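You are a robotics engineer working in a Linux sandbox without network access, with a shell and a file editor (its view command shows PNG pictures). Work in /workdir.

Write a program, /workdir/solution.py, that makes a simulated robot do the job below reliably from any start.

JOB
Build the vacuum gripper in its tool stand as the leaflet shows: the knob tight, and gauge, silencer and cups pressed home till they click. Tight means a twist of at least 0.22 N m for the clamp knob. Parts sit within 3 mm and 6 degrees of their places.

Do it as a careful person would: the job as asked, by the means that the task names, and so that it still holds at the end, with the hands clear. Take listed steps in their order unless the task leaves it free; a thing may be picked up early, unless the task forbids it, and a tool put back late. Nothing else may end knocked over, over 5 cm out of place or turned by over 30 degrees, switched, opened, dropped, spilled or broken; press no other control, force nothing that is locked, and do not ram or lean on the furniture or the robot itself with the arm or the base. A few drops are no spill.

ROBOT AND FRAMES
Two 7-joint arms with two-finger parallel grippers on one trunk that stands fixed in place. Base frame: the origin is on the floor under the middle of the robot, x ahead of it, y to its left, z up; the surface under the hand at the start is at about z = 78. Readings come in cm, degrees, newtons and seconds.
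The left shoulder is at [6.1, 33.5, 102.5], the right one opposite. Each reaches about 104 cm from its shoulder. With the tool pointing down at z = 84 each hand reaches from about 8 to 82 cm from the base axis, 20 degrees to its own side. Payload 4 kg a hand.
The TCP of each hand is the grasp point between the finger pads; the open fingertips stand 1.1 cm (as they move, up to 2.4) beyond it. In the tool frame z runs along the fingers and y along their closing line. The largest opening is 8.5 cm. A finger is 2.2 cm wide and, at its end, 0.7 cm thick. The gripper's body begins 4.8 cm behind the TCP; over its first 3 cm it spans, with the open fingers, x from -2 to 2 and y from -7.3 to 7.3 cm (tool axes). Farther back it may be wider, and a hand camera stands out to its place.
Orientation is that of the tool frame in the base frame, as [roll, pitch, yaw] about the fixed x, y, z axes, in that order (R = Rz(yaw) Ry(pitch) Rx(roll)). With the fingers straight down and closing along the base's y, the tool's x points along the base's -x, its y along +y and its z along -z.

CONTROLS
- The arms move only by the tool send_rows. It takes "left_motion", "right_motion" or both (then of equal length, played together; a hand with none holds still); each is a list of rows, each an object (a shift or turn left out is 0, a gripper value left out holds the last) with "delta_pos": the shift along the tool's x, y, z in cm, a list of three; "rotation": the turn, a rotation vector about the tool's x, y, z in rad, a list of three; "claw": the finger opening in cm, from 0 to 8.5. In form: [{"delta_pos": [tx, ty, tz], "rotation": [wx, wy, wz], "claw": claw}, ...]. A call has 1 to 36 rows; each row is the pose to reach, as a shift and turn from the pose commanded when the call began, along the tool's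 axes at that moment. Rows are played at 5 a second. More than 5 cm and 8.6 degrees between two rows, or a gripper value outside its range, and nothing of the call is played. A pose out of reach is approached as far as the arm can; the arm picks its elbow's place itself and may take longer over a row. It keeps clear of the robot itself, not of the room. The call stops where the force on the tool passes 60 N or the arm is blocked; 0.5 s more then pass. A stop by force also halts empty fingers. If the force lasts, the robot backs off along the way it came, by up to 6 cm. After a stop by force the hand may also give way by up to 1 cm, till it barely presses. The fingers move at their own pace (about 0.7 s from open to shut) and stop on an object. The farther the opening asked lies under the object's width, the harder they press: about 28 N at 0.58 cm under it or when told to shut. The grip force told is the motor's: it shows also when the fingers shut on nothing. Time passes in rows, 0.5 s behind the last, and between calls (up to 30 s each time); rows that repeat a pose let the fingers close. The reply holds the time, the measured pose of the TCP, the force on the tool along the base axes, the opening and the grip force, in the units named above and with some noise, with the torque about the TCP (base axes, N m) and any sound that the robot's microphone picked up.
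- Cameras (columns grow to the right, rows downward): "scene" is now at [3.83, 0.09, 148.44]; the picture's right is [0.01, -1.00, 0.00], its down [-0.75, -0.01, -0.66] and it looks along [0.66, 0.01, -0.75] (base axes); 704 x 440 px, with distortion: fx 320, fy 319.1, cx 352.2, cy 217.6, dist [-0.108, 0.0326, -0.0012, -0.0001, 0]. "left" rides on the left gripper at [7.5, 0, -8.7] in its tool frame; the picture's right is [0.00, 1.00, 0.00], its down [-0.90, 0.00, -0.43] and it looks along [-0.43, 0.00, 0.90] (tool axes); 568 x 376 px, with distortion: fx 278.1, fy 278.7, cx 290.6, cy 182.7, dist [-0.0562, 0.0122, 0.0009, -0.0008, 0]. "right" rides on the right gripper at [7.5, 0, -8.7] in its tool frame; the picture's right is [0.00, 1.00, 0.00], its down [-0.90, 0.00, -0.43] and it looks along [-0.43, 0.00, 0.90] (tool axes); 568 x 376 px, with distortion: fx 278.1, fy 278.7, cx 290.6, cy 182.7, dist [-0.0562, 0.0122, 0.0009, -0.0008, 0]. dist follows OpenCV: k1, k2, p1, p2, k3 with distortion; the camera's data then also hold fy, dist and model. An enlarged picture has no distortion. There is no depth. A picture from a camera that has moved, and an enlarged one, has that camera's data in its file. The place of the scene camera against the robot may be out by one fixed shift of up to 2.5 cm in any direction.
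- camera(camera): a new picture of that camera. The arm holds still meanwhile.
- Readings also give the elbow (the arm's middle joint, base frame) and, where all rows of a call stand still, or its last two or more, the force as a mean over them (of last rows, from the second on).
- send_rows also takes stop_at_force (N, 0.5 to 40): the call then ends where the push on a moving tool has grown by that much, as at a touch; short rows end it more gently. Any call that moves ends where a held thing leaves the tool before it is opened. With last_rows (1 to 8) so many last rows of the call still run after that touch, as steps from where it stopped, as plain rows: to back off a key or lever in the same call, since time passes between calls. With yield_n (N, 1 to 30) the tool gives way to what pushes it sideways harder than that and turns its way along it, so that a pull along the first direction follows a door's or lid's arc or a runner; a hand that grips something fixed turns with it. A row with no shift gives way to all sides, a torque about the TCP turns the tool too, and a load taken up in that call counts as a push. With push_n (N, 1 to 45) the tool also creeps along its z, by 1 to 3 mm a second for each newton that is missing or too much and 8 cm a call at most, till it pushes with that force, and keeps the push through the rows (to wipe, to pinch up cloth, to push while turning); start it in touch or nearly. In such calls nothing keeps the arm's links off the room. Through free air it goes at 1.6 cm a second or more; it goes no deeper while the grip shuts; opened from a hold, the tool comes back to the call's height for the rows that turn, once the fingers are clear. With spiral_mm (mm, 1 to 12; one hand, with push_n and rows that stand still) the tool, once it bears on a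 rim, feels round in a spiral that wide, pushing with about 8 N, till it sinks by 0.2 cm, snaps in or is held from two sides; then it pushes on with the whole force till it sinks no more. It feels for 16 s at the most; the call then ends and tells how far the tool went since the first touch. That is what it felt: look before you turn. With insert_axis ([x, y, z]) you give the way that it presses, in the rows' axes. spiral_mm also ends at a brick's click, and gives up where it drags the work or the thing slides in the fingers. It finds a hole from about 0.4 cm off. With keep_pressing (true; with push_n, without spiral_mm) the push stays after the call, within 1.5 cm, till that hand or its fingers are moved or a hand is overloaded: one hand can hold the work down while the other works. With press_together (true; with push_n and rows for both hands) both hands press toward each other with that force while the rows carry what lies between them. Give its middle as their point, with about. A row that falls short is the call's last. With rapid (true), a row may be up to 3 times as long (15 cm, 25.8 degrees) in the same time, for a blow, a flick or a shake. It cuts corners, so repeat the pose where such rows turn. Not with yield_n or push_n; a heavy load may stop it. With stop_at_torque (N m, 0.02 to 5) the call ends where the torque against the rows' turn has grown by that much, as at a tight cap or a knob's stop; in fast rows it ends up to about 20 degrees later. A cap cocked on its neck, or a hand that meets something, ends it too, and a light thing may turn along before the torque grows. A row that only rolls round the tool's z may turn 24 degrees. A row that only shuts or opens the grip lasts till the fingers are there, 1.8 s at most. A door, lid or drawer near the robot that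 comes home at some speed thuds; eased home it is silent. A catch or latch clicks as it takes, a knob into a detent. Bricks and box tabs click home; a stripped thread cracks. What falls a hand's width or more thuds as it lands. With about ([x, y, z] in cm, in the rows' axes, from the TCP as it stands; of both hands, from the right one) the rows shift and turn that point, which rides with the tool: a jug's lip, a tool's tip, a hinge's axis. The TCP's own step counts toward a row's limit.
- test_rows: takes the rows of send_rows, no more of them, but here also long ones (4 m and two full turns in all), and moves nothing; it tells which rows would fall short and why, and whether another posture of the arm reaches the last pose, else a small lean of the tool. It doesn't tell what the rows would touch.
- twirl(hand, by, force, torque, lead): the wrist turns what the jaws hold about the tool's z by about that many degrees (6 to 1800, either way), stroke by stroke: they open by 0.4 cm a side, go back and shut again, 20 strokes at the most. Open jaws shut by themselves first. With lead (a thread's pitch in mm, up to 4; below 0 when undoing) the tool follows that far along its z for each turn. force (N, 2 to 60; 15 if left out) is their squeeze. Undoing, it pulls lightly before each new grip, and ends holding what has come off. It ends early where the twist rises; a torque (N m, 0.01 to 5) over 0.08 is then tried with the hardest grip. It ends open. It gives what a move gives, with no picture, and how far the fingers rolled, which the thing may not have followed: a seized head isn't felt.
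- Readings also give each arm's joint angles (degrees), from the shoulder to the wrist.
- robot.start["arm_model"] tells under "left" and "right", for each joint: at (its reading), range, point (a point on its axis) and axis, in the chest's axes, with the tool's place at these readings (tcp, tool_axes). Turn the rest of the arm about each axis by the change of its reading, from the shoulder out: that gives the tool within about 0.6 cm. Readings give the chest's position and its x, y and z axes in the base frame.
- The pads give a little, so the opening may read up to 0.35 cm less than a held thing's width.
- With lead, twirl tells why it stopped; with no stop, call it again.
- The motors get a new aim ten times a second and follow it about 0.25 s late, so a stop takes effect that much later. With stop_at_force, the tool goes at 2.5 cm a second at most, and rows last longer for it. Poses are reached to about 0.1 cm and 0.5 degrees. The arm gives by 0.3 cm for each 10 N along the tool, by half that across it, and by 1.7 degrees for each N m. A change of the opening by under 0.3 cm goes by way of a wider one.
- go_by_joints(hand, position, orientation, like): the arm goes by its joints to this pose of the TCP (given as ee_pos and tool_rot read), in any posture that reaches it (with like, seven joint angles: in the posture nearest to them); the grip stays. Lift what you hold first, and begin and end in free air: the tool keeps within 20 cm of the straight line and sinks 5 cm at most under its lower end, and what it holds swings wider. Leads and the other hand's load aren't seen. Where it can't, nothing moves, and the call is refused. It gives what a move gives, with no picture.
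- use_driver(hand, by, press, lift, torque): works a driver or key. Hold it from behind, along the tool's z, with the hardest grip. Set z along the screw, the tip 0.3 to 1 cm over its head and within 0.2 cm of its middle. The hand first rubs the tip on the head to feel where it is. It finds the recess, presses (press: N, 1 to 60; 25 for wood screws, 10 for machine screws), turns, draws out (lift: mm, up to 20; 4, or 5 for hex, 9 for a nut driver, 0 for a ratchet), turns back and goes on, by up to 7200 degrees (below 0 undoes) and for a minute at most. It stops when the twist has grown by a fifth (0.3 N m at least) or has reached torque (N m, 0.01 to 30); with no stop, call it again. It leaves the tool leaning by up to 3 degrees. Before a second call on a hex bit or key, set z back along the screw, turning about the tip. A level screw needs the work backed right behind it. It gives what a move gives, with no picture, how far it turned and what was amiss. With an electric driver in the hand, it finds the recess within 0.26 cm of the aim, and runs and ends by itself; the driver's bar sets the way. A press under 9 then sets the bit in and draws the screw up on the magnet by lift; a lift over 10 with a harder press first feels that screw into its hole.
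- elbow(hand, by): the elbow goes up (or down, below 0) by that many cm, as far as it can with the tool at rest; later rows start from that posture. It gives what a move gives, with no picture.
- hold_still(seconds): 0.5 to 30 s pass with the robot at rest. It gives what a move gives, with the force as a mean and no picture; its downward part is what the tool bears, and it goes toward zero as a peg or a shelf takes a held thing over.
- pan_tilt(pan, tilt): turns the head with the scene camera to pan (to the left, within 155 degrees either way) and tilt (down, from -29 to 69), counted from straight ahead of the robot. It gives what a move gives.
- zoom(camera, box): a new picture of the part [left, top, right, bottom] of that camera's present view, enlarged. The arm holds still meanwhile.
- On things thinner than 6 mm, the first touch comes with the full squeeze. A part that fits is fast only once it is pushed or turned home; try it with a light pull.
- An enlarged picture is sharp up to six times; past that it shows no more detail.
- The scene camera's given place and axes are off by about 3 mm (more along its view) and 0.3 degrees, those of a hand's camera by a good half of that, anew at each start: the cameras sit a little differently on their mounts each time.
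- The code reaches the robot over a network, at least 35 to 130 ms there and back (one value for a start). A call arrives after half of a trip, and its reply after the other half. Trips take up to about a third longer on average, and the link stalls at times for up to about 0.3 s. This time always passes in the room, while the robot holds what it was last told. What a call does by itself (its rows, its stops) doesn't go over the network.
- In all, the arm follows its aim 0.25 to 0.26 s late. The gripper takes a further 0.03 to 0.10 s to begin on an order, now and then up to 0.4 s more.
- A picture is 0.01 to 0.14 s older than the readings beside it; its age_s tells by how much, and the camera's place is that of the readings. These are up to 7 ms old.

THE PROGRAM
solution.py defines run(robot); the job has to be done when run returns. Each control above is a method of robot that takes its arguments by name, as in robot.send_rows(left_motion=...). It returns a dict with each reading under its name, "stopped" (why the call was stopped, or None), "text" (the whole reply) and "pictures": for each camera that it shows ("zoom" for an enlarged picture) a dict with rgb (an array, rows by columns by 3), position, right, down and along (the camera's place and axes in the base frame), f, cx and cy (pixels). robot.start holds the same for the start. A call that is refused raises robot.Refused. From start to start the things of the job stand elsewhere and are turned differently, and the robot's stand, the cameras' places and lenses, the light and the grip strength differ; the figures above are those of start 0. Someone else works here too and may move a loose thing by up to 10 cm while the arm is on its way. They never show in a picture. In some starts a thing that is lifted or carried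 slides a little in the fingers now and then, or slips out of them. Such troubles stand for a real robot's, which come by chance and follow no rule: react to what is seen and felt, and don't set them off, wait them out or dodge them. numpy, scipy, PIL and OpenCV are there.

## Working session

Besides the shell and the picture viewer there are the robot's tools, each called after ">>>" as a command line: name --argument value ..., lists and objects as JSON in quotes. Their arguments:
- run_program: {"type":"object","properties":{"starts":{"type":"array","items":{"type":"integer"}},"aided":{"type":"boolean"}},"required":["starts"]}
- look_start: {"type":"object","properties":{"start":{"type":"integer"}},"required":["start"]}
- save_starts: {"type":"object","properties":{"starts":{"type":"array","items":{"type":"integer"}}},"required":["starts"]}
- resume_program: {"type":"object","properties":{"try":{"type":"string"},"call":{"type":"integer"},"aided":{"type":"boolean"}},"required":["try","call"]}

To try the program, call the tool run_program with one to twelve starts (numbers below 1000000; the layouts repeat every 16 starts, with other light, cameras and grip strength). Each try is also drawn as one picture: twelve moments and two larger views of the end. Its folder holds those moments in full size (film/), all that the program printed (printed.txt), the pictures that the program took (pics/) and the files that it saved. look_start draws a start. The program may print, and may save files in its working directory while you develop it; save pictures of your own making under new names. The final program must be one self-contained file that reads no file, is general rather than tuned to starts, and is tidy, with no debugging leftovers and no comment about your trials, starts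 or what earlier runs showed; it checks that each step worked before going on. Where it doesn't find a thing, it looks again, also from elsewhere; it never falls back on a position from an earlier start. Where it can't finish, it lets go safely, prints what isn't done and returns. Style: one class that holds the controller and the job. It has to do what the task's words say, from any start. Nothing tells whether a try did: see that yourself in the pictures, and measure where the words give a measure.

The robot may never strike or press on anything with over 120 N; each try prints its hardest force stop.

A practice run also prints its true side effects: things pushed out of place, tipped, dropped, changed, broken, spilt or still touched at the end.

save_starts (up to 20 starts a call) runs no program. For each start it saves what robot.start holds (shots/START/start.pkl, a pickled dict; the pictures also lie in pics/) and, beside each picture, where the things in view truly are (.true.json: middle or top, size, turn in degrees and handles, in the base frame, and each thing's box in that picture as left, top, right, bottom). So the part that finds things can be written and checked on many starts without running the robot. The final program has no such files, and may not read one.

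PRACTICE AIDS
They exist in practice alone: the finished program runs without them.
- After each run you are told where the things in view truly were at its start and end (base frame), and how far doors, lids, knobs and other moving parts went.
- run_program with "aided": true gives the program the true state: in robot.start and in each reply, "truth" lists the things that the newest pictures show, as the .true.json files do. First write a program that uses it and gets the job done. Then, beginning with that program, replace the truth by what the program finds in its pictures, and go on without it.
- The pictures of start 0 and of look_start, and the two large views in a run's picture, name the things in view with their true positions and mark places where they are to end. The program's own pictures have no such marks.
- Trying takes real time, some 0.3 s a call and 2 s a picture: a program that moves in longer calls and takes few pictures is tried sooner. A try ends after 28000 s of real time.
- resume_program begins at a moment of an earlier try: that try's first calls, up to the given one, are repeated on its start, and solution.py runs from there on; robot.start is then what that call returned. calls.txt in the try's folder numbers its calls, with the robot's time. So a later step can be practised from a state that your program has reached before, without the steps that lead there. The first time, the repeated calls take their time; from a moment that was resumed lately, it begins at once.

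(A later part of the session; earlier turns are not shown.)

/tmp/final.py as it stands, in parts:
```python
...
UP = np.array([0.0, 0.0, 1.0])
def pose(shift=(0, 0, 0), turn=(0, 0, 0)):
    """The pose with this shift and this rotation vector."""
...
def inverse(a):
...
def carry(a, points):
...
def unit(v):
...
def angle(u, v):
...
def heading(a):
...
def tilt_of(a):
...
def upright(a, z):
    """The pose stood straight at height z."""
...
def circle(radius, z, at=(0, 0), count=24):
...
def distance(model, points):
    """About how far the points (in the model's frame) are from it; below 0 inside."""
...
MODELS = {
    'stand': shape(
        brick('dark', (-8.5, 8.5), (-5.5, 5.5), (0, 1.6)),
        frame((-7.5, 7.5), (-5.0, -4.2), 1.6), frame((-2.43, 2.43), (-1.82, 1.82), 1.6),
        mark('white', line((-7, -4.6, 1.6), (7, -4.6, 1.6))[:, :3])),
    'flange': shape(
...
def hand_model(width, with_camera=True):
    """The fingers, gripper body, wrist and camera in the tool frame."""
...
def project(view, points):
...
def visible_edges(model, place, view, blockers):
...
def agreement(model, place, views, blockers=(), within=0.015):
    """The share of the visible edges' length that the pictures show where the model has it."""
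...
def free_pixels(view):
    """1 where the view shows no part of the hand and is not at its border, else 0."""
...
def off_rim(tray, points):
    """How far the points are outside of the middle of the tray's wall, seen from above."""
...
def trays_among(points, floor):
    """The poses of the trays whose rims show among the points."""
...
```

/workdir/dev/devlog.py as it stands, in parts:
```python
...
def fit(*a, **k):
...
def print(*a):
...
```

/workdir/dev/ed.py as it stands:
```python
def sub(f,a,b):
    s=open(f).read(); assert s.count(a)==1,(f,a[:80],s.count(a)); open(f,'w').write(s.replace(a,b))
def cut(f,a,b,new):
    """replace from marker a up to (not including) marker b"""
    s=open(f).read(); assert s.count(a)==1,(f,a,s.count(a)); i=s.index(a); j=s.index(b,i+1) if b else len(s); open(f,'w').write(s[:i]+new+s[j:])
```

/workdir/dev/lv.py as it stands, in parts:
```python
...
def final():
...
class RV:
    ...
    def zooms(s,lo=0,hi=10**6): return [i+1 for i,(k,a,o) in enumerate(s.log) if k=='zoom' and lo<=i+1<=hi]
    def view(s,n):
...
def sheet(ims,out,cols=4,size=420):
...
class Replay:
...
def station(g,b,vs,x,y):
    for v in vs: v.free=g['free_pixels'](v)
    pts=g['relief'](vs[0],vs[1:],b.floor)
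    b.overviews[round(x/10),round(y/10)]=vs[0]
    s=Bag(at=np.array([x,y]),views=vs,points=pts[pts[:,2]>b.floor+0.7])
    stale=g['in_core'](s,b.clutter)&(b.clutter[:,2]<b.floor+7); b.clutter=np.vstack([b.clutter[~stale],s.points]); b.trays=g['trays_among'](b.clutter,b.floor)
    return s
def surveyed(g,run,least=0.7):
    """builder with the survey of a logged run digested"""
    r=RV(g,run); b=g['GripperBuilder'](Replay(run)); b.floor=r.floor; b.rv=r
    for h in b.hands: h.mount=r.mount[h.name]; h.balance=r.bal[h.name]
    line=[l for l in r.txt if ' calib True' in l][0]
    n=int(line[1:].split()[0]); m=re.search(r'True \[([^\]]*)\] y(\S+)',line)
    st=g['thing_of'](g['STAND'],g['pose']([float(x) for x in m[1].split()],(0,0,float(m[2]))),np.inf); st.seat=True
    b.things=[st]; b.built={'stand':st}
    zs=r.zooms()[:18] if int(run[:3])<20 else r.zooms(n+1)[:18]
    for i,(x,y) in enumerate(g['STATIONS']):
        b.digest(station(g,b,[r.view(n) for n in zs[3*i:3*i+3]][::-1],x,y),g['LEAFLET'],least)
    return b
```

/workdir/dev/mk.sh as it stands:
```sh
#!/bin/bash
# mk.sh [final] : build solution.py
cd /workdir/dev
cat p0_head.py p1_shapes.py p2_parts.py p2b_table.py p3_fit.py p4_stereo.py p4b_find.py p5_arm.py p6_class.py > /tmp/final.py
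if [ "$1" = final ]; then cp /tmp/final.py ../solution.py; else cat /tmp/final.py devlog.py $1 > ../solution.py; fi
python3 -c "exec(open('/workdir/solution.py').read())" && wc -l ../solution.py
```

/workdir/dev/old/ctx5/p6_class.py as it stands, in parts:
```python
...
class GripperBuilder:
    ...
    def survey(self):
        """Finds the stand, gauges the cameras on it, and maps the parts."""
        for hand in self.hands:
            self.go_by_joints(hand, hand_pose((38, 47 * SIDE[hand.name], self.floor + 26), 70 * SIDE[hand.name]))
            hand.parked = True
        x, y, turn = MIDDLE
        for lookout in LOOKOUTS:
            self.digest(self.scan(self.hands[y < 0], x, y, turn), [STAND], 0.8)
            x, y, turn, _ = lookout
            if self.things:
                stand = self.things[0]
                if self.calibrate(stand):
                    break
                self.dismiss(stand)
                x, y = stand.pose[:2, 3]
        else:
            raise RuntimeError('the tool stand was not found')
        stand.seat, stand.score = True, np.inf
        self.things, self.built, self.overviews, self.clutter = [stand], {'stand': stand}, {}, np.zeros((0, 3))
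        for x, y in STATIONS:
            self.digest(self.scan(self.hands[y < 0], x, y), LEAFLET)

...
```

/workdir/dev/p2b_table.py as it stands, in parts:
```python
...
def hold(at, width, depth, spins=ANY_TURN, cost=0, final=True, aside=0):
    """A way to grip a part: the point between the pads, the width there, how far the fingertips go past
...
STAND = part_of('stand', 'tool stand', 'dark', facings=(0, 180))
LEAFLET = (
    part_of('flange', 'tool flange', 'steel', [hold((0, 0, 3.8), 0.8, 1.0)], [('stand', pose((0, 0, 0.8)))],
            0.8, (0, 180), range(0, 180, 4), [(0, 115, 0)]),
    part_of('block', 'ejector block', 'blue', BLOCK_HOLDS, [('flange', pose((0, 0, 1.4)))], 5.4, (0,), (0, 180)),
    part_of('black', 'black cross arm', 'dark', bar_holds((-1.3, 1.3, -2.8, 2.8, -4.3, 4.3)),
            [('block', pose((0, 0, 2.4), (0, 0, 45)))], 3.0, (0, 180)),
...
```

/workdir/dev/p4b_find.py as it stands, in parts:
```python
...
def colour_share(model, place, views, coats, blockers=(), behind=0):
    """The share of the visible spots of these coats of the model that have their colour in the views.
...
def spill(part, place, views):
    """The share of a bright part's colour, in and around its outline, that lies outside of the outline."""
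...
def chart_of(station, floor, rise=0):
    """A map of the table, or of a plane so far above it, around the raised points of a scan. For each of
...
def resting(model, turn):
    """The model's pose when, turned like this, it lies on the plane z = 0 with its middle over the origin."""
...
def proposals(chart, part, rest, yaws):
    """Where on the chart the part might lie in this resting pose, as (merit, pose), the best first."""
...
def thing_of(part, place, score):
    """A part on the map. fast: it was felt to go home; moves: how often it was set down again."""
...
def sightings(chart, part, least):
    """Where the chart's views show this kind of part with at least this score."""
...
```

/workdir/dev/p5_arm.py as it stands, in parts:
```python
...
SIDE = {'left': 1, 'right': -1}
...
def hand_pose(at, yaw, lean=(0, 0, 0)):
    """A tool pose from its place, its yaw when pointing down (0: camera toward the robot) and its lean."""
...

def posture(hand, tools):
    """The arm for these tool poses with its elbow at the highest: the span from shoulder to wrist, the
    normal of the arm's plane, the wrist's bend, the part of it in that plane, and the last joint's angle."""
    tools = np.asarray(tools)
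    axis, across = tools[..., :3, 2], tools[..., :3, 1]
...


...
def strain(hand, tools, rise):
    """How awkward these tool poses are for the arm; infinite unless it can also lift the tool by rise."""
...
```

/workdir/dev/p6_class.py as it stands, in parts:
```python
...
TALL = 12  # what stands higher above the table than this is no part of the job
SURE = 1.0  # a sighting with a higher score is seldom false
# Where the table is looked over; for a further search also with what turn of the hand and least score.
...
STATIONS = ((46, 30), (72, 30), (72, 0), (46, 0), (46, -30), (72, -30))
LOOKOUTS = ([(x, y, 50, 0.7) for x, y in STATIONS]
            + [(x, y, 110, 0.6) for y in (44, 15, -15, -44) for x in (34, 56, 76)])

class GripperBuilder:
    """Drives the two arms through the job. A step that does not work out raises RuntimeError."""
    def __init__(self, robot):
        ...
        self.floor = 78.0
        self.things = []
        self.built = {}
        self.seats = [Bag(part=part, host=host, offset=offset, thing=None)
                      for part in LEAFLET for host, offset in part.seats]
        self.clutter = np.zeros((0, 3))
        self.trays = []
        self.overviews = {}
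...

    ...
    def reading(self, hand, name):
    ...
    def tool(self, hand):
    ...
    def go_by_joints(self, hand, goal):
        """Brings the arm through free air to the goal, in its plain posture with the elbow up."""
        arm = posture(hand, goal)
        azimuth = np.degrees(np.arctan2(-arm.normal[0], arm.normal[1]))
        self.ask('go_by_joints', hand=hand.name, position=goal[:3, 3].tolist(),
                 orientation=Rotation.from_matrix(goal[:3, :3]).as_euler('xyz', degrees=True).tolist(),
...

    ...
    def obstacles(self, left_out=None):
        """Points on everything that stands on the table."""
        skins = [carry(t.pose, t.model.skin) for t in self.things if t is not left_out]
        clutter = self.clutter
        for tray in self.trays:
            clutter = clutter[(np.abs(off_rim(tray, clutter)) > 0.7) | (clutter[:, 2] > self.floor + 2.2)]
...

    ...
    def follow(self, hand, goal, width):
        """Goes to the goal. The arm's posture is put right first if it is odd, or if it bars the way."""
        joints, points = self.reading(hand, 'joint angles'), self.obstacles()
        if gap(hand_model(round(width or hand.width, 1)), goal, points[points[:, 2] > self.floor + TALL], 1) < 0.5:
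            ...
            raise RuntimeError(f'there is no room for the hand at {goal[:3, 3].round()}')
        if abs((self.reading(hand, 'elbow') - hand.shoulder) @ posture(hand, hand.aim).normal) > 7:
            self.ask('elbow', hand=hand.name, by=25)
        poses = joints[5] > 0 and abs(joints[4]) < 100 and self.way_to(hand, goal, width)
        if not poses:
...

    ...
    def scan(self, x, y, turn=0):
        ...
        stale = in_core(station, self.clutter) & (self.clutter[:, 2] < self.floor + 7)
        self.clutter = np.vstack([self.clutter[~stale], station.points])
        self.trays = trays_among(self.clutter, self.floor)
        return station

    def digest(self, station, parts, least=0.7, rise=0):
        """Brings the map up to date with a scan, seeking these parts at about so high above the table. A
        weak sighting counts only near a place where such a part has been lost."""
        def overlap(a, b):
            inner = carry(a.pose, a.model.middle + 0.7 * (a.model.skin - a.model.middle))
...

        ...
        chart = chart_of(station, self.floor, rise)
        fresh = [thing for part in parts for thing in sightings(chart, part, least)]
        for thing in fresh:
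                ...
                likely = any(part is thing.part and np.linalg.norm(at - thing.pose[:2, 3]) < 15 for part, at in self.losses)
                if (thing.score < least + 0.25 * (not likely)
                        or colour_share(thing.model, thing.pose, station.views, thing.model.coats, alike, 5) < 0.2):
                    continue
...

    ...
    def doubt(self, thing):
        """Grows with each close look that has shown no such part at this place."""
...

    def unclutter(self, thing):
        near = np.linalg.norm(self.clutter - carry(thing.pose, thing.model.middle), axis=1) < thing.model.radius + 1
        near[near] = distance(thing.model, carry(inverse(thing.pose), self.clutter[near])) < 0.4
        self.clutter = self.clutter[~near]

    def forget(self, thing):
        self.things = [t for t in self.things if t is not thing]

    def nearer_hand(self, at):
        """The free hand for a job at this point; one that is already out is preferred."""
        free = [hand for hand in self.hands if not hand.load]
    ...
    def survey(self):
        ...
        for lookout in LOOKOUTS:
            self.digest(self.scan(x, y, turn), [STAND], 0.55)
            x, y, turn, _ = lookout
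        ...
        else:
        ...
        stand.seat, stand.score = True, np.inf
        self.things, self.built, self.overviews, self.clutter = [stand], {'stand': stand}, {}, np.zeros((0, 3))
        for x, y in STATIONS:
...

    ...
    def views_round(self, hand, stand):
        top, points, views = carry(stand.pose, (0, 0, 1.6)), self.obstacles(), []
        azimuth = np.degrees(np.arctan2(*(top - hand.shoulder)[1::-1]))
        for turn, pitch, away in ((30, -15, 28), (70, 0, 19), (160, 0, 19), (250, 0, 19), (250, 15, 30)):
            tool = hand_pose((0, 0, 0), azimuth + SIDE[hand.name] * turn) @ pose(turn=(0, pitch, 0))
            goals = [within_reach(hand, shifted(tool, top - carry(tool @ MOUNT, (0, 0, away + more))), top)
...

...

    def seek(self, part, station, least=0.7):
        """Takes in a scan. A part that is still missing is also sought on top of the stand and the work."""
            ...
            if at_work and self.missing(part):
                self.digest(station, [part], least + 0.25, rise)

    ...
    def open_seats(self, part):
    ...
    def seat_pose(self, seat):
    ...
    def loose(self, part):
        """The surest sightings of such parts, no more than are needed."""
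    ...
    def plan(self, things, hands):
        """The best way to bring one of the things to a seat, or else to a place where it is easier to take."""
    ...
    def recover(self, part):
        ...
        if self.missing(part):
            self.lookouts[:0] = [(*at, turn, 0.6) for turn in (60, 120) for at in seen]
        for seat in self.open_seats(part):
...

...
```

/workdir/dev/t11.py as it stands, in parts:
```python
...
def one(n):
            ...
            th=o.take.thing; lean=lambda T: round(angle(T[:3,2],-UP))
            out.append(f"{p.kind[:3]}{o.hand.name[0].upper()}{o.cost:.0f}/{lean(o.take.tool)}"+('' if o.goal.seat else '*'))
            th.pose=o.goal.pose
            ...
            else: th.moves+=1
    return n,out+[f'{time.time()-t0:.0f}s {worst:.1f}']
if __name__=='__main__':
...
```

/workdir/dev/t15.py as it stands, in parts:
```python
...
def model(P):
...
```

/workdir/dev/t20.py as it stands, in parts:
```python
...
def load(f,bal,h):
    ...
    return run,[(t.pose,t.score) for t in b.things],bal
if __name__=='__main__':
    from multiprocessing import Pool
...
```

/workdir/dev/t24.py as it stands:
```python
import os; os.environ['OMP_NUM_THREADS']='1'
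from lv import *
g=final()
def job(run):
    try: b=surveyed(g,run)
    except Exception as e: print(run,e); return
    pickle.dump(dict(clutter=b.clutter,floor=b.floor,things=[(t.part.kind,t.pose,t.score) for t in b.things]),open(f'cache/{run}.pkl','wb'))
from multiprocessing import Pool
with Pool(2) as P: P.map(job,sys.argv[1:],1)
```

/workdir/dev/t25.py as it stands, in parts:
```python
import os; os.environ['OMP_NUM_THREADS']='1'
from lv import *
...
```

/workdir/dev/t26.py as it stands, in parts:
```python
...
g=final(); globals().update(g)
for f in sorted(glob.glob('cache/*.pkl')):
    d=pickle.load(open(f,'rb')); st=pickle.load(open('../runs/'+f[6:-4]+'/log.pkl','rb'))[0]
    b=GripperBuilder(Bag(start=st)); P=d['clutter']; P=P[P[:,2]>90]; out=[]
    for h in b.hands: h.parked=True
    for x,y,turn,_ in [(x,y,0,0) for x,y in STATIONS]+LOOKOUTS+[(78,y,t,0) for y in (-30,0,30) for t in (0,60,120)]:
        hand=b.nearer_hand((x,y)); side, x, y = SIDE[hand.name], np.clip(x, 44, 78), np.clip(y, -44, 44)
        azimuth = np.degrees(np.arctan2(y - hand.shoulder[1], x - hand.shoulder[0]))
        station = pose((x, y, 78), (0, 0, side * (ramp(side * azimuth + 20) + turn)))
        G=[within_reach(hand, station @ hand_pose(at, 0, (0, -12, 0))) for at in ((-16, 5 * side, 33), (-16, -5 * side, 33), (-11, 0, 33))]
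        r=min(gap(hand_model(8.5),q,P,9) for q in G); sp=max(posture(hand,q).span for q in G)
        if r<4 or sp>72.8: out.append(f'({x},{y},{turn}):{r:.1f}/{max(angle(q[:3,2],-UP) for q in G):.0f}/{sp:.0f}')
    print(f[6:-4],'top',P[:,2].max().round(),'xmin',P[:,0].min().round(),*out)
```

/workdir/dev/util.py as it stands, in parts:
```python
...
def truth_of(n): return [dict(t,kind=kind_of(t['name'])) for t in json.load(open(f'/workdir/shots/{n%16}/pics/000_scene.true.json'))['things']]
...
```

View /tmp/a.png

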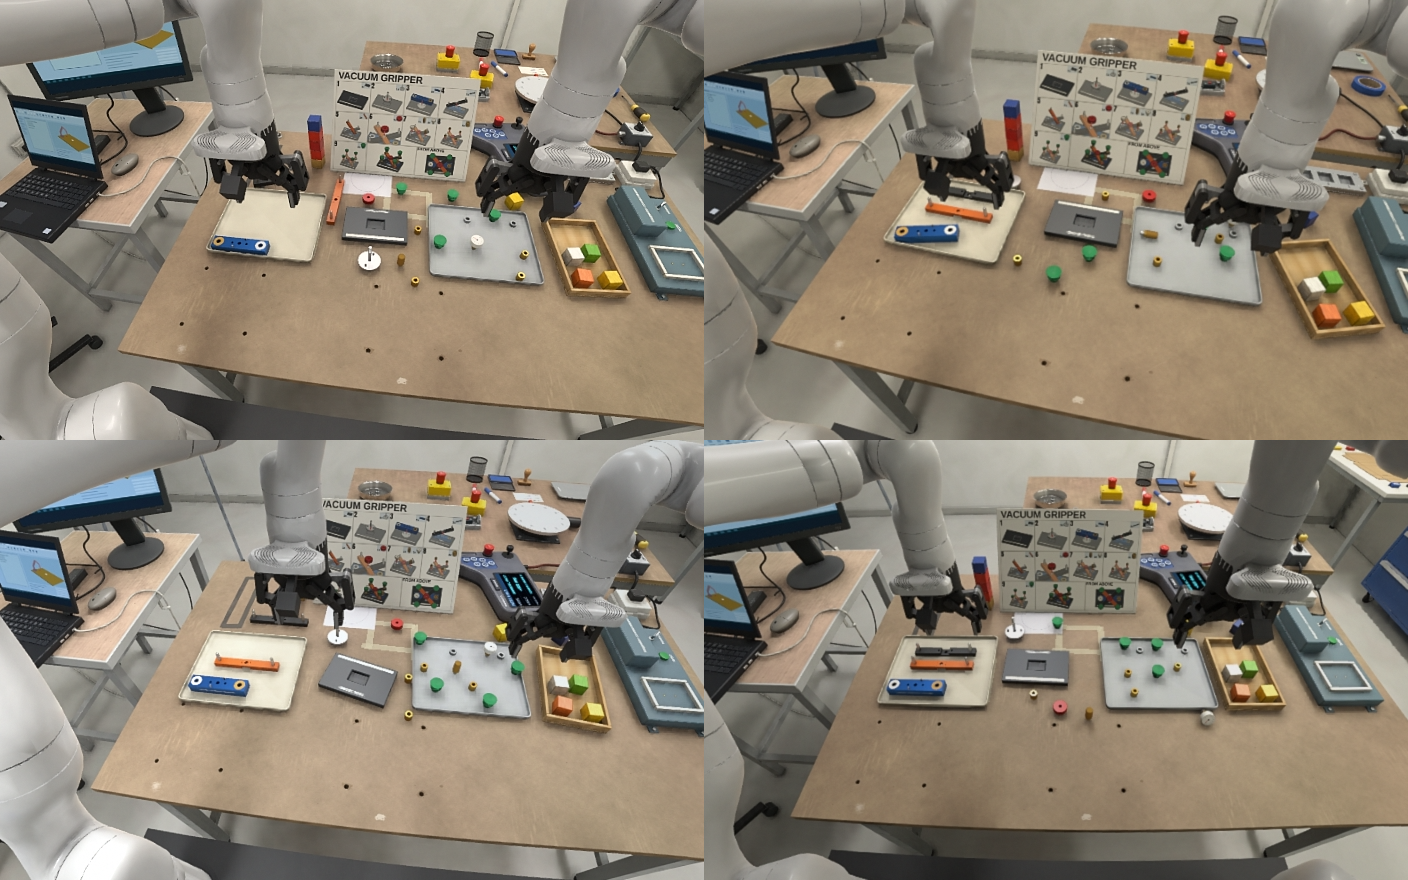

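```bash
cd /workdir/dev; python3 - <<'E'
from ed import *
f='p6_class.py'
cut(f,"        joints, points = self.reading(hand, 'joint angles'), self.obstacles()","        if abs((self.reading(hand, 'elbow')","")
sub(f,"        poses = joints[5] > 0 and","        joints = self.reading(hand, 'joint angles')\n        poses = joints[5] > 0 and")
sub(f,"        azimuth = np.degrees(np.arctan2(y - hand.shoulder[1], x - hand.shoulder[0]))\n","        azimuth, turn = bearing(hand, (x, y)), min(turn, 250 - 2.5 * x)\n")
sub(f,"        azimuth = np.degrees(np.arctan2(*(top - hand.shoulder)[1::-1]))\n","")
sub(f,"hand_pose((0, 0, 0), azimuth + SIDE[hand.name] * turn)","hand_pose((0, 0, 0), bearing(hand, top) + SIDE[hand.name] * turn)")
sub('p5_arm.py',"def posture(hand, tools):",'''def bearing(hand, at):
    """The direction of the point as seen from the hand's shoulder."""
    return float(np.degrees(np.arctan2(at[1] - hand.shoulder[1], at[0] - hand.shoulder[0])))


def posture(hand, tools):''')
sub(f,'''        arm = posture(hand, goal)
        azimuth = np.degrees(np.arctan2(-arm.normal[0], arm.normal[1]))
''','''        arm, azimuth = posture(hand, goal), bearing(hand, goal[:3, 3])
''')
cut(f,"    def digest(self","        def overlap",'''    def digest(self, station, parts, least=0.95, rise=0):
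        """Brings the map up to date with a scan, seeking these parts at about so high above the table. Near
        a place where such a part has been lost, a sighting counts even with less than the least score."""
''')
cut(f,"        fresh = [thing for part in parts","        self.things = []\n        for thing in sorted",'''        fresh = [thing for part in parts for thing in sightings(chart, part, FAINT)]
        for thing in fresh:
            thing.score -= self.doubt(thing) + 0.25 * (rise > 0)
''')
sub(f,"                if (thing.score < least + 0.25 * (not likely)\n","                if (thing.score < (FAINT if likely else least)\n")
sub(f,"SURE = 1.0  # a sighting with a higher score is seldom false","SURE, FAINT = 1.0, 0.68  # a sighting's score above which it is seldom false, and below which it is seldom true")
sub(f,"(x, y, 50, 0.7)","(x, y, 50, 0.85)")
sub(f,"(x, y, 110, 0.6)","(x, y, 110, 0.72)")
sub(f,"(*at, turn, 0.6)","(*at, turn, 0.9)")
sub(f,"[STAND], 0.55)","[STAND], 0.8)")
sub(f,"def seek(self, part, station, least=0.7):","def seek(self, part, station, least=0.95):")
sub(f,"self.digest(station, [part], least + 0.25, rise)","self.digest(station, [part], least - 0.15, rise)")
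sub('lv.py',"def surveyed(g,run,least=0.7):","def surveyed(g,run,least=0.95):")
sub('t26.py',"azimuth = np.degrees(np.arctan2(y - hand.shoulder[1], x - hand.shoulder[0]))","azimuth, turn = bearing(hand, (x, y)), min(turn, 250 - 2.5 * x)")
sub('t26.py',"[(78,y,t,0) for y in (-30,0,30) for t in (0,60,120)]","[(x,y,t,0) for x in (44,54,64,70,78) for y in (-44,-30,0,30,44) for t in (0,60,120)]")
sub('t26.py',"if r<4 or sp>72.8","if r<4 or sp>72.8 or max(angle(q[:3,2],-UP) for q in G)>30")
E
./mk.sh; python3 t26.py | cut -c1-300 | head -3
cat > t27.py <<'E'
"""offline planner on cached surveys: whole sequence"""
import os; os.environ['OMP_NUM_THREADS']='1'
from lv import *
import time
g=final(); globals().update(g)
np.set_printoptions(suppress=True,precision=1)
PARTS={p.kind:p for p in (STAND,)+LEAFLET}
def builder(run):
    d=pickle.load(open(f'cache/{run}.pkl','rb')); st=pickle.load(open('../runs/'+run+'/log.pkl','rb'))[0]
    b=GripperBuilder(Bag(start=st)); b.roughness=lambda p:0; b.floor=d['floor']; b.clutter=d['clutter']; b.trays=trays_among(b.clutter,b.floor)
    b.things=[thing_of(PARTS[k],p,s) for k,p,s in d['things'] if s>0.95]
    for t in b.things:
        if t.part is STAND: b.built['stand']=t; t.seat=True
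        elif tilt_of(t.pose)<3: t.pose=upright(t.pose,b.floor+0.4*any(off_rim(y,t.pose[None,:3,3])[0]<0 for y in b.trays))
    for h in b.hands: h.parked=True
    return b
def step(b,p,things=None):
    o=b.plan(things or b.loose(p),b.hands)
    for h in b.hands: h.parked=h is not o.hand
    th=o.take.thing; lean=lambda T: round(angle(T[:3,2],-UP))
    th.pose=o.goal.pose
    if o.goal.seat: th.fast=True; th.pose=b.seat_pose(o.goal.seat); th.seat=o.goal.seat; o.goal.seat.thing=th; b.built[p.kind]=th
    else: th.moves+=1
    return f"{p.kind[:3]}{o.hand.name[0].upper()}{o.cost:.0f}/{lean(o.take.tool)}"+('' if o.goal.seat else '*')+(f'h{[h is o.take.hold for h in p.holds].index(True)}' if o.take.hold.cost>3.5 else '')
def one(run):
    b=builder(run); out=[]; t0=time.time(); worst=0
    for p in LEAFLET:
        while b.open_seats(p):
            t=time.time()
            try: out.append(step(b,p))
            except Exception as e: out.append('FAIL '+p.kind); return run,out
            worst=max(worst,time.time()-t)
    return run,out+[f'{time.time()-t0:.0f}s {worst:.1f}']
if __name__=='__main__':
    from multiprocessing import Pool
    with Pool(2) as p:
        for n,o in p.imap(one,[f[6:-4] for f in sorted(glob.glob('cache/*.pkl'))]): print(int(n[9:])%16,*o,flush=True)
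E
timeout 550 python3 t27.py
```

```text
1742 ../solution.py
018_start101 top 94.0 xmin 90.0 (64,0,90.0):9.0/34/73 (70,0,60):9.0/32/73 (70,0,75.0):9.0/37/73 (78,0,55.0):9.0/39/73 (78,0,55.0):9.0/39/73
018_start105 top 93.0 xmin 90.0 (64,0,90.0):9.0/32/73 (70,0,60):9.0/30/73 (70,0,75.0):9.0/36/73 (78,0,55.0):9.0/38/73 (78,0,55.0):9.0/38/73
018_start110 top 96.0 xmin 80.0 (64,0,90.0):9.0/34/73 (70,0,60):9.0/32/73 (70,0,75.0):9.0/37/73 (78,0,55.0):9.0/40/73 (78,0,55.0):9.0/40/73
5 flaR4/0 bloL42/5h2 blaR34/30 oraL26/22 knoR25/5* knoR0/0 gauR5/0 silR5/0 sleR3/0 sleR3/0 sleR4/0 sleR5/5 cupR1/0 cupR1/0 cupR9/0h1 cupR11/10 73s 12.5
9 flaL19/10 bloL8/0h3 blaL15/11 oraL16/16 knoR36/20* knoL3/0 gauR13/10 FAIL silencer
14 flaL8/0 bloL9/0h3 blaL3/0 oraL38/10*h5 oraL5/5 knoL4/0 gauR8/0 silL6/0 sleL3/0 sleL5/0 sleR13/0 sleL46/5h2 cupL0/0 cupR3/0 cupR3/0 cupL34/0 276s 65.0
1 flaL8/0 bloL8/0h1 blaL4/0 oraL32/0*h4 oraL4/0 knoL1/0 gauR8/0 silR3/0 sleR3/0 sleR3/0 sleR4/5 sleR16/10h1 cupR0/0 cupR1/0 cupR2/0 cupR8/10 60s 12.0
12 flaL3/0 bloL1/0 blaL12/11 oraL18/10 knoL0/0 gauR20/10 silR15/20 sleR4/0 sleR13/10h2 sleR18/15h1 sleL33/20h1 cupR4/5 cupR14/15h1 cupR18/15h1 cupR59/25 145s 30.6
0 flaL9/10 bloL12/10h2 blaL4/0 oraL5/0 knoL76/25*h1 knoR4/0 gauR6/5 silR6/0 sleR3/0 sleR6/0 sleR11/10h3 sleR16/10h3 cupR0/0 cupR0/0 cupR9/10h1 cupR18/15h1 77s 19.4
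2 flaL4/0 bloL11/0h5 blaL20/18 oraL20/14 knoL0/0 gauL10/5 silL14/20 sleL5/0 sleR6/0 sleL10/5 sleR20/20h3 cupR0/0 cupL5/0 cupL10/0h1 cupR46/40h1 62s 19.6
3 flaL45/45 bloL46/0 blaL7/0 oraL33/5*h5 oraL4/0 knoL1/0 gauR12/5 silR3/0 sleR3/0 sleR3/0 sleR4/0 sleR26/15h1 cupR0/0 cupR5/5 cupR7/0h1 cupR9/15 66s 13.5
4 flaL12/15 bloL3/5 blaL5/0 oraL31/5*h5 oraL4/0 knoR5/0 gauR5/0 silR7/5 sleR3/0 sleR3/0 sleR16/10h1 sleR22/5h2 cupR0/0 cupR0/0 cupR8/10 cupR13/15 57s 14.4
6 flaR4/0 bloL13/0h3 blaL31/0*h7 blaL3/0 oraL9/5 knoR49/25* knoR0/0 gauR9/5 silR4/0 sleR3/0 sleR3/0 sleR5/5 sleR14/10h3 cupR1/0 cupR2/5 cupR5/5 cupR11/15 46s 9.2
7 flaL14/15 bloL3/0 blaL15/11 oraL32/0*h5 oraL4/0 knoL1/0 gauR19/5 silR11/10 sleR3/0 sleR3/0 sleR4/5 sleR9/15 cupR0/0 cupR0/0 cupR1/0 cupR12/10h1 40s 10.4
10 flaL4/0 bloL10/5h1 blaL3/0 oraL4/0 knoL1/0 gauR13/10 silR9/15 sleR3/0 sleR6/5 sleR19/15h1 sleR24/25h2 cupR1/0 cupR3/10 cupR7/15 cupR15/25 31s 8.4
```

```bash
cd /workdir/dev; cat > t28.py <<'E'
from t27 import *
def why(b,tool,width,place,thing):
    P=b.obstacles(thing); base=carry(place,thing.model.corners)[:,2].min(); P=P[P[:,2]>base+0.1]; P=P[np.linalg.norm(P-tool[:3,3],axis=1)<40]
    best=min(((distance(hand_model(round(w,1)),carry(inverse(tool@pose((0,0,-k))),P)),w,k) for w,k in ((width,0),(width+.9,0),(width+.9,3.5),(width+.9,7))),key=lambda a:a[0].min())
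    i=best[0].argmin(); isc=np.linalg.norm(b.clutter-P[i],axis=1).min()<1e-6
    return f"room {best[0][i]:.2f} n<.3:{(best[0]<.3).sum()} back{best[2]} pt{carry(inverse(place),P[i])} z{P[i,2]-b.floor:.1f} {'clutter' if isc else 'model'}"
def one(run):
    b=builder(run); out=[]
    for p in LEAFLET:
        while b.open_seats(p):
            try: o=b.plan(b.loose(p),b.hands)
            except Exception: return run,out
            th=o.take.thing
            if o.cost>28+20*(not o.goal.seat):
                put=o.goal.pose@inverse(o.take.grip)
                out.append(f"{p.kind} {o.cost:.0f} sc{th.score:.1f} {th.pose[:3,3]} t{tilt_of(th.pose):.0f} strain {strain(o.hand,o.take.tool,1.5):.0f},{strain(o.hand,put,o.goal.rise):.0f} TAKE {why(b,o.take.tool,o.take.hold.width,th.pose,th)} PUT {why(b,put,o.take.hold.width,o.goal.pose,th)[:10]}")
            for h in b.hands: h.parked=h is not o.hand
            th.pose=o.goal.pose
            if o.goal.seat: th.fast=True; th.pose=b.seat_pose(o.goal.seat); th.seat=o.goal.seat; o.goal.seat.thing=th; b.built[p.kind]=th
            else: th.moves+=1
    return run,out
from multiprocessing import Pool
with Pool(2) as p:
    for n,o in p.imap(one,sys.argv[1:]): print(n,*o,sep='\n  ',flush=True)
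E
timeout 550 python3 t28.py 018_start101 020_start131 019_start124 020_start128 020_start130 018_start110
```

```text
018_start101
  block 42 sc1.6 [57.2 29.3 78.4] t0 strain 1,2 TAKE room 0.04 n<.3:8 back0 pt[1.9 2.1 1.9] z2.3 clutter PUT room 1.04 
  black 34 sc1.3 [75.2  8.6 78. ] t0 strain 9,7 TAKE room 0.23 n<.3:2 back0 pt[4.8 1.6 0.9] z0.9 clutter PUT room 1.33 
020_start131
  flange 45 sc1.2 [84.1 25.9 78. ] t0 strain 13,16 TAKE room 0.12 n<.3:3 back0 pt[-1.  -0.5  5.7] z5.7 clutter PUT room 1.06 
  block 46 sc1.6 [53.5 32.8 78.4] t0 strain 0,0 TAKE room -0.20 n<.3:8 back0 pt[ 0.9 -2.2  2. ] z2.4 clutter PUT room 1.15 
019_start124
  sleeve 33 sc1.7 [ 52.5 -14.8  78. ] t0 strain 4,4 TAKE room 0.10 n<.3:11 back0 pt[ 1.3 -1.4  1.4] z1.4 model PUT room 0.48 
  cup 59 sc1.6 [77.2  0.7 78. ] t0 strain 7,7 TAKE room -0.21 n<.3:9 back0 pt[2.5 0.3 2.2] z2.2 clutter PUT room 1.18 
020_start128
  knob 76 sc1.7 [78.9 -9.3 78. ] t0 strain 7,5 TAKE room -0.07 n<.3:2 back0 pt[0.9 2.  1.4] z1.4 clutter PUT room 3.22 
020_start130
  cup 46 sc1.5 [77.1  9.2 78. ] t0 strain 12,10 TAKE room 0.11 n<.3:19 back0 pt[ 1.9 -0.   2.4] z2.4 clutter PUT room 1.18 
```

```bash
cd /workdir/dev; python3 - <<'E'
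from ed import *
f='p6_class.py'
sub(f,"        self.clutter = np.zeros((0, 3))\n        self.trays","        self.clutter = np.zeros((0, 6))  # raised points of no known thing, each with the line that it was seen along\n        self.trays")
sub(f,"        clutter = self.clutter\n","        clutter = self.clutter[:, :3]\n")
sub(f,'''        self.clutter = np.vstack([self.clutter[~stale], station.points])
        self.trays = trays_among(self.clutter, self.floor)
''','''        rays = unit(station.points - views[0].pose[:3, 3])
        self.clutter = np.vstack([self.clutter[~stale], np.c_[station.points, rays]])
        self.trays = trays_among(self.clutter[:, :3], self.floor)
''')
cut(f,"    def unclutter(","    def forget(",'''    def unclutter(self, thing):
        """Drops the points that show this thing, also those whose depth was misjudged."""
        back = inverse(thing.pose)
        points, rays = carry(back, self.clutter[:, :3]), self.clutter[:, 3:] @ back[:3, :3].T
        near = np.linalg.norm(points - thing.model.middle, axis=1) < thing.model.radius + 3
        near[near] = np.any([distance(thing.model, points[near] + along * rays[near]) < 0.4
                             for along in np.arange(-2.5, 2.6, 0.5)], 0)
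        self.clutter = self.clutter[~near]

''')
sub(f,"{'stand': stand}, {}, np.zeros((0, 3))","{'stand': stand}, {}, self.clutter[:0]")
sub('lv.py',"b.clutter=np.vstack([b.clutter[~stale],s.points]); b.trays=g['trays_among'](b.clutter,b.floor)","b.clutter=np.vstack([b.clutter[~stale],np.c_[s.points,g['unit'](s.points-vs[0].pose[:3,3])]]); b.trays=g['trays_among'](b.clutter[:,:3],b.floor)")
sub('t27.py',"trays_among(b.clutter,","trays_among(b.clutter[:,:3],")
sub('t28.py',"b.clutter-P[i]","b.clutter[:,:3]-P[i]")
E
./mk.sh; timeout 570 python3 t24.py $(ls cache | sed 's/.pkl//')
```

```text
1747 ../solution.py
```

```bash
cd /workdir/dev; timeout 570 python3 t28.py $(ls cache | sed 's/.pkl//')
```

```text
018_start101
018_start105
018_start110
  sleeve 42 sc1.7 [42.4 -9.1 78. ] t0 strain 1,1 TAKE room -0.01 n<.3:109 back0 pt[-1.4 -0.3  1.5] z1.5 model PUT room 0.48 
018_start97
019_start124
  sleeve 33 sc1.7 [ 52.5 -14.8  78. ] t0 strain 4,4 TAKE room 0.10 n<.3:11 back0 pt[ 1.3 -1.9  1.4] z1.4 model PUT room 0.48 
020_start128
020_start130
020_start131
020_start132
021_start134
021_start135
021_start138
```

```bash
cd /workdir/dev; cat > t29.py <<'E'
from t27 import *
for f in sorted(glob.glob('cache/*.pkl')):
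    d=pickle.load(open(f,'rb')); n=int(f[15:-4])%16; T=truth_of(n); out=[]; used=set()
    for k,p,s in d['things']:
        c=carry(p,MODELS[k].middle); j=[i for i,t in enumerate(T) if t['kind']==k and np.linalg.norm(c[:2]-t['centre'][:2])<1.2]
        if j: used.add(j[0]); out+=[f'low {k} {s:.2f}'] if s<1.2 else []
        else: out.append(f'FALSE {k} {c[:2].round()} t{tilt_of(p):.0f} {s:.2f}')
    print(f[6:-4],n,out,'MISSING',[(t['kind'],t['centre'],t['tilt']) for i,t in enumerate(T) if i not in used])
E
python3 t29.py
```

```text
018_start101 5 [] MISSING []
018_start105 9 ['low orange 1.20', 'low flange 1.08'] MISSING [('silencer', [68.7, -5.3, 79.3], 91)]
018_start110 14 ['low orange 1.20', 'low flange 1.16', 'FALSE silencer [41. -9.] t0 1.02'] MISSING []
018_start97 1 [] MISSING []
019_start124 12 [] MISSING []
020_start128 0 [] MISSING []
020_start130 2 ['low orange 1.18', 'low black 1.18'] MISSING []
020_start131 3 [] MISSING []
020_start132 4 ['low flange 1.16'] MISSING []
021_start134 6 [] MISSING []
021_start135 7 [] MISSING []
021_start138 10 [] MISSING []
```

```bash
cd /workdir/dev; cat > t30.py <<'E'
from t27 import *
import util
ims=[]
for run,at in (('018_start105',(68.7,-5.3,79.3)),('018_start110',(41.5,-9,79))):
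    r=RV(g,run); b=GripperBuilder(Replay(run)); b.floor=r.floor; zs=r.zooms()[:18]
    for i,(x,y) in enumerate(STATIONS):
        if np.hypot(x-at[0],y-at[1])>27: continue
        s=station(g,b,[r.view(n) for n in zs[3*i:3*i+3]][::-1],x,y); ch=chart_of(s,b.floor); p=PARTS['silencer']
        for turn in p.rests:
            level=turn[1]==0
            for merit,place in proposals(ch,p,resting(p.model,turn),[0] if level else range(0,360,12))[:3]:
                place,match=fit(p.model,place,ch.views,(0.5,0.5,0.3,1,1,3) if level else (0.5,0.5,0.05,4,4,10),axes=np.eye(4))
                c=carry(place,p.model.middle)
                if np.linalg.norm(c[:2]-at[:2])<3:
                    print(run,(x,y),turn,c,f'y{heading(place):.0f} merit {merit:.2f} match {match:.2f} col {colour_share(p.model,place,ch.views,p.model.coats):.2f} spill {spill(p,place,ch.views):.2f}')
                    v=s.views[0]; im=cv2.resize(v.rgb,None,fx=6,fy=6,interpolation=cv2.INTER_CUBIC)
                    for q in project(v,carry(place,visible_edges(p.model,place,v,[])[:,:3])): cv2.circle(im,tuple(int(a) for a in q*6+2.5),1,(0,255,255),-1)
                    q=(project(v,c)*6).astype(int); ims.append(im[max(q[1]-150,0):q[1]+150,max(q[0]-150,0):q[0]+150])
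sheet(ims,'/tmp/a.png',5,300)
E
python3 t30.py
```

```text
018_start105 (72, 0) (0, 90, 0) [68.  -5.4 79. ] y-5 merit 0.33 match 0.48 col 0.49 spill 0.27
018_start105 (72, 0) (0, 90, 0) [68.8 -6.9 79. ] y93 merit 0.33 match 0.46 col 0.69 spill 0.05
018_start105 (46, 0) (0, 0, 0) [65.8 -5.9 80.2] y-0 merit 0.21 match 0.15 col 0.44 spill 0.37
018_start105 (46, 0) (0, 90, 0) [67.9 -5.3 79. ] y-117 merit 0.36 match 0.56 col 0.48 spill 0.24
018_start110 (46, 0) (0, 0, 0) [41.4 -8.5 80.3] y-0 merit 0.58 match 0.44 col 0.65 spill 0.06
018_start110 (46, 0) (0, 90, 0) [43.2 -9.4 79. ] y-83 merit 0.30 match 0.35 col 0.67 spill 0.04
018_start110 (46, 0) (0, 90, 0) [41.8 -9.1 79. ] y-24 merit 0.28 match 0.31 col 0.59 spill 0.04
018_start110 (46, -30) (0, 0, 0) [41.5 -9.9 80.3] y-0 merit 0.54 match 0.35 col 0.56 spill 0.02
018_start110 (46, -30) (0, 90, 0) [42.  -9.4 79. ] y35 merit 0.28 match 0.33 col 0.45 spill 0.01
```

View /tmp/a.png

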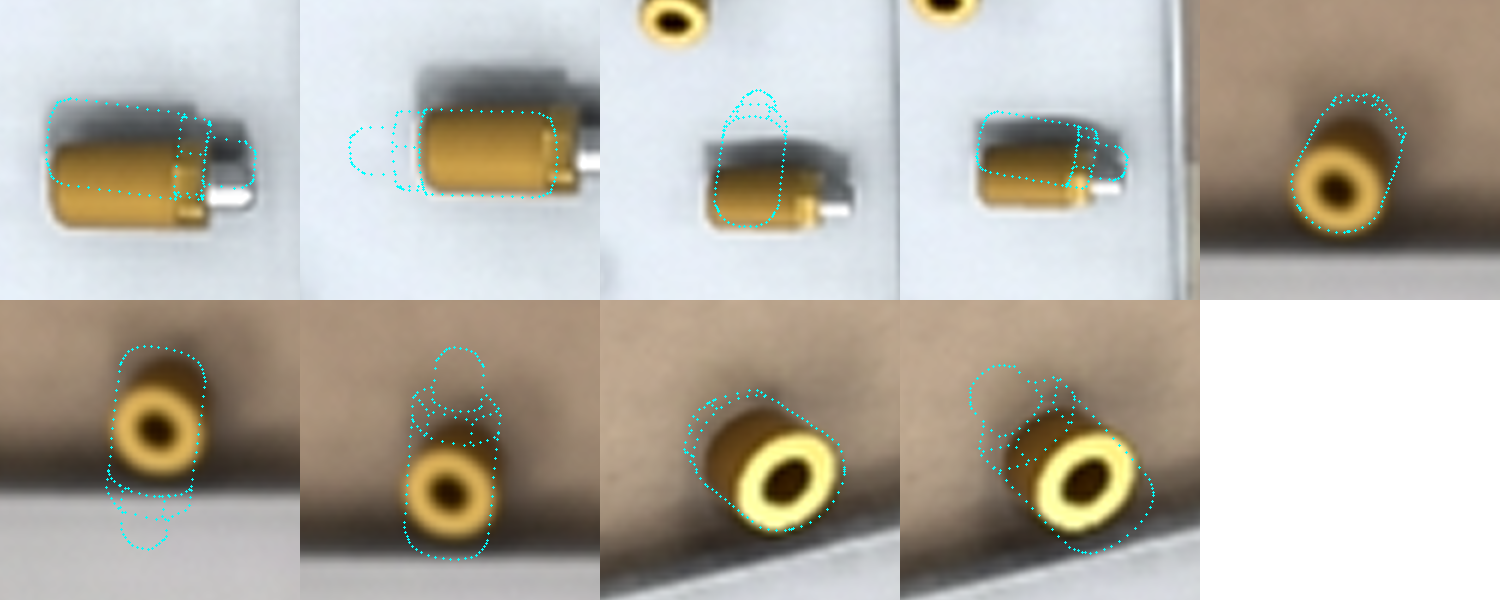

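```bash
cd /workdir/dev; cat > mkst.py <<'E'
"""cache stations with lying parts"""
from t27 import *
def st(run,calls,x,y):
    r=RV(g,run); b=GripperBuilder(Replay(run)); b.floor=r.floor
    s=station(g,b,[r.view(n) for n in calls][::-1],x,y)
    d=pickle.load(open(f'cache/{run}.pkl','rb'))
    return dict(run=run,calls=calls,at=(x,y),points=s.points,trays=trays_among(d['clutter'][:,:3],b.floor),floor=b.floor)
r=RV(g,'018_start105'); z=r.zooms()
S=[(st('018_start105',z[6:9],72,0),'silencer',(68.7,-5.3)),(st('018_start105',z[9:12],46,0),'silencer',(68.7,-5.3))]
r=RV(g,'021_start135')
S+=[(st('021_start135',r.zooms(225,231),68,-34),'gauge',(62.5,-32.5))]
r=RV(g,'021_start138')
S+=[(st('021_start138',r.zooms(412,417),61,-27),'cup',(60.5,-25)),(st('021_start138',r.zooms(412,417),61,-27),'cup',(70,-14)),(st('021_start138',r.zooms(426,431),73,-15),'cup',(60.5,-25))]
r=RV(g,'018_start110'); z=r.zooms()
S+=[(st('018_start110',z[9:12],46,0),'silencer',(42,-9))]
pickle.dump(S,open('lying.pkl','wb'))
E
python3 mkst.py; cat > t31.py <<'E'
from t27 import *
ims=[]; R={}
for d,kind,at in pickle.load(open('lying.pkl','rb')):
    r=R.setdefault(d['run'],RV(g,d['run'])); vs=[r.view(n) for n in d['calls']][::-1]
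    for v in vs: v.free=free_pixels(v)
    s=Bag(at=np.array(d['at']),views=vs,points=d['points'],trays=d['trays']); p=PARTS[kind]; t0=time.time()
    F=sorted(sightings(chart_of(s,d['floor']),p,0.5),key=lambda t:-t.score); print(d['run'],kind,at,f'{time.time()-t0:.1f}s')
    for i,t in enumerate([t for t in F if np.linalg.norm(carry(t.pose,p.model.middle)[:2]-at)<3][:2]):
        c=carry(t.pose,p.model.middle); print('   ',c,f"t{tilt_of(t.pose):.0f} score {t.score:.2f} m{agreement(p.model,t.pose,vs):.2f} col {colour_share(p.model,t.pose,vs,p.model.coats):.2f} spill {spill(p,t.pose,vs):.2f}")
        v=vs[0]; im=cv2.resize(v.rgb,None,fx=6,fy=6,interpolation=cv2.INTER_CUBIC)
        for q in project(v,carry(t.pose,visible_edges(p.model,t.pose,v,[])[:,:3])): cv2.circle(im,tuple(int(a) for a in q*6+2.5),1,(255,0,255),-1)
        q=(project(v,c)*6).astype(int); ims.append(im[max(q[1]-150,0):q[1]+150,max(q[0]-150,0):q[0]+150]) if i==0 else 0
    print('    others',[round(t.score,2) for t in F if np.linalg.norm(carry(t.pose,p.model.middle)[:2]-at)>=3][:4])
sheet(ims,'/tmp/a.png',4,300)
E
python3 t31.py
```

```text
018_start105 silencer (68.7, -5.3) 2.3s
    [68.8 -6.9 79. ] t89 score 0.79 m0.46 col 0.69 spill 0.05
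    [68.  -5.4 79. ] t90 score 0.62 m0.48 col 0.49 spill 0.27
    others [np.float64(0.96), np.float64(0.74), np.float64(0.61)]
018_start105 silencer (68.7, -5.3) 1.4s
    [67.9 -5.3 79. ] t89 score 0.75 m0.56 col 0.48 spill 0.24
    others [np.float64(0.9), np.float64(0.74), np.float64(0.72), np.float64(0.64)]
021_start135 gauge (62.5, -32.5) 4.2s
    [ 62.4 -32.3  79.4] t67 score 0.75 m0.47 col 0.91 spill 0.00
    [ 61.9 -30.5  80.1] t0 score 0.65 m0.32 col 0.95 spill 0.00
    others [np.float64(0.78), np.float64(0.67), np.float64(0.63), np.float64(0.61)]
021_start138 cup (60.5, -25) 3.1s
    [ 61.2 -25.   79.5] t82 score 1.12 m0.83 col 0.87 spill 0.00
    [ 59.8 -24.8  79.4] t0 score 1.11 m0.47 col 0.68 spill 0.03
    others [np.float64(1.54), np.float64(1.21), np.float64(0.91), np.float64(0.77)]
021_start138 cup (70, -14) 2.5s
    [ 69.9 -13.7  79.5] t180 score 1.21 m0.68 col 0.83 spill 0.00
    [ 68.  -14.2  79.5] t0 score 0.91 m0.38 col 0.55 spill 0.05
    others [np.float64(1.54), np.float64(1.12), np.float64(1.11), np.float64(0.81)]
021_start138 cup (60.5, -25) 2.1s
    [ 59.9 -24.4  79.5] t0 score 1.03 m0.42 col 0.62 spill 0.05
    [ 61.2 -25.   79.5] t78 score 0.98 m0.69 col 0.87 spill 0.00
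    others [np.float64(1.57), np.float64(1.27), np.float64(1.2), np.float64(0.77)]
018_start110 silencer (42, -9) 1.1s
    [41.4 -8.5 80.3] t0 score 1.02 m0.44 col 0.65 spill 0.06
    [43.2 -9.4 79. ] t90 score 0.64 m0.35 col 0.67 spill 0.04
    others [np.float64(0.71)]
```

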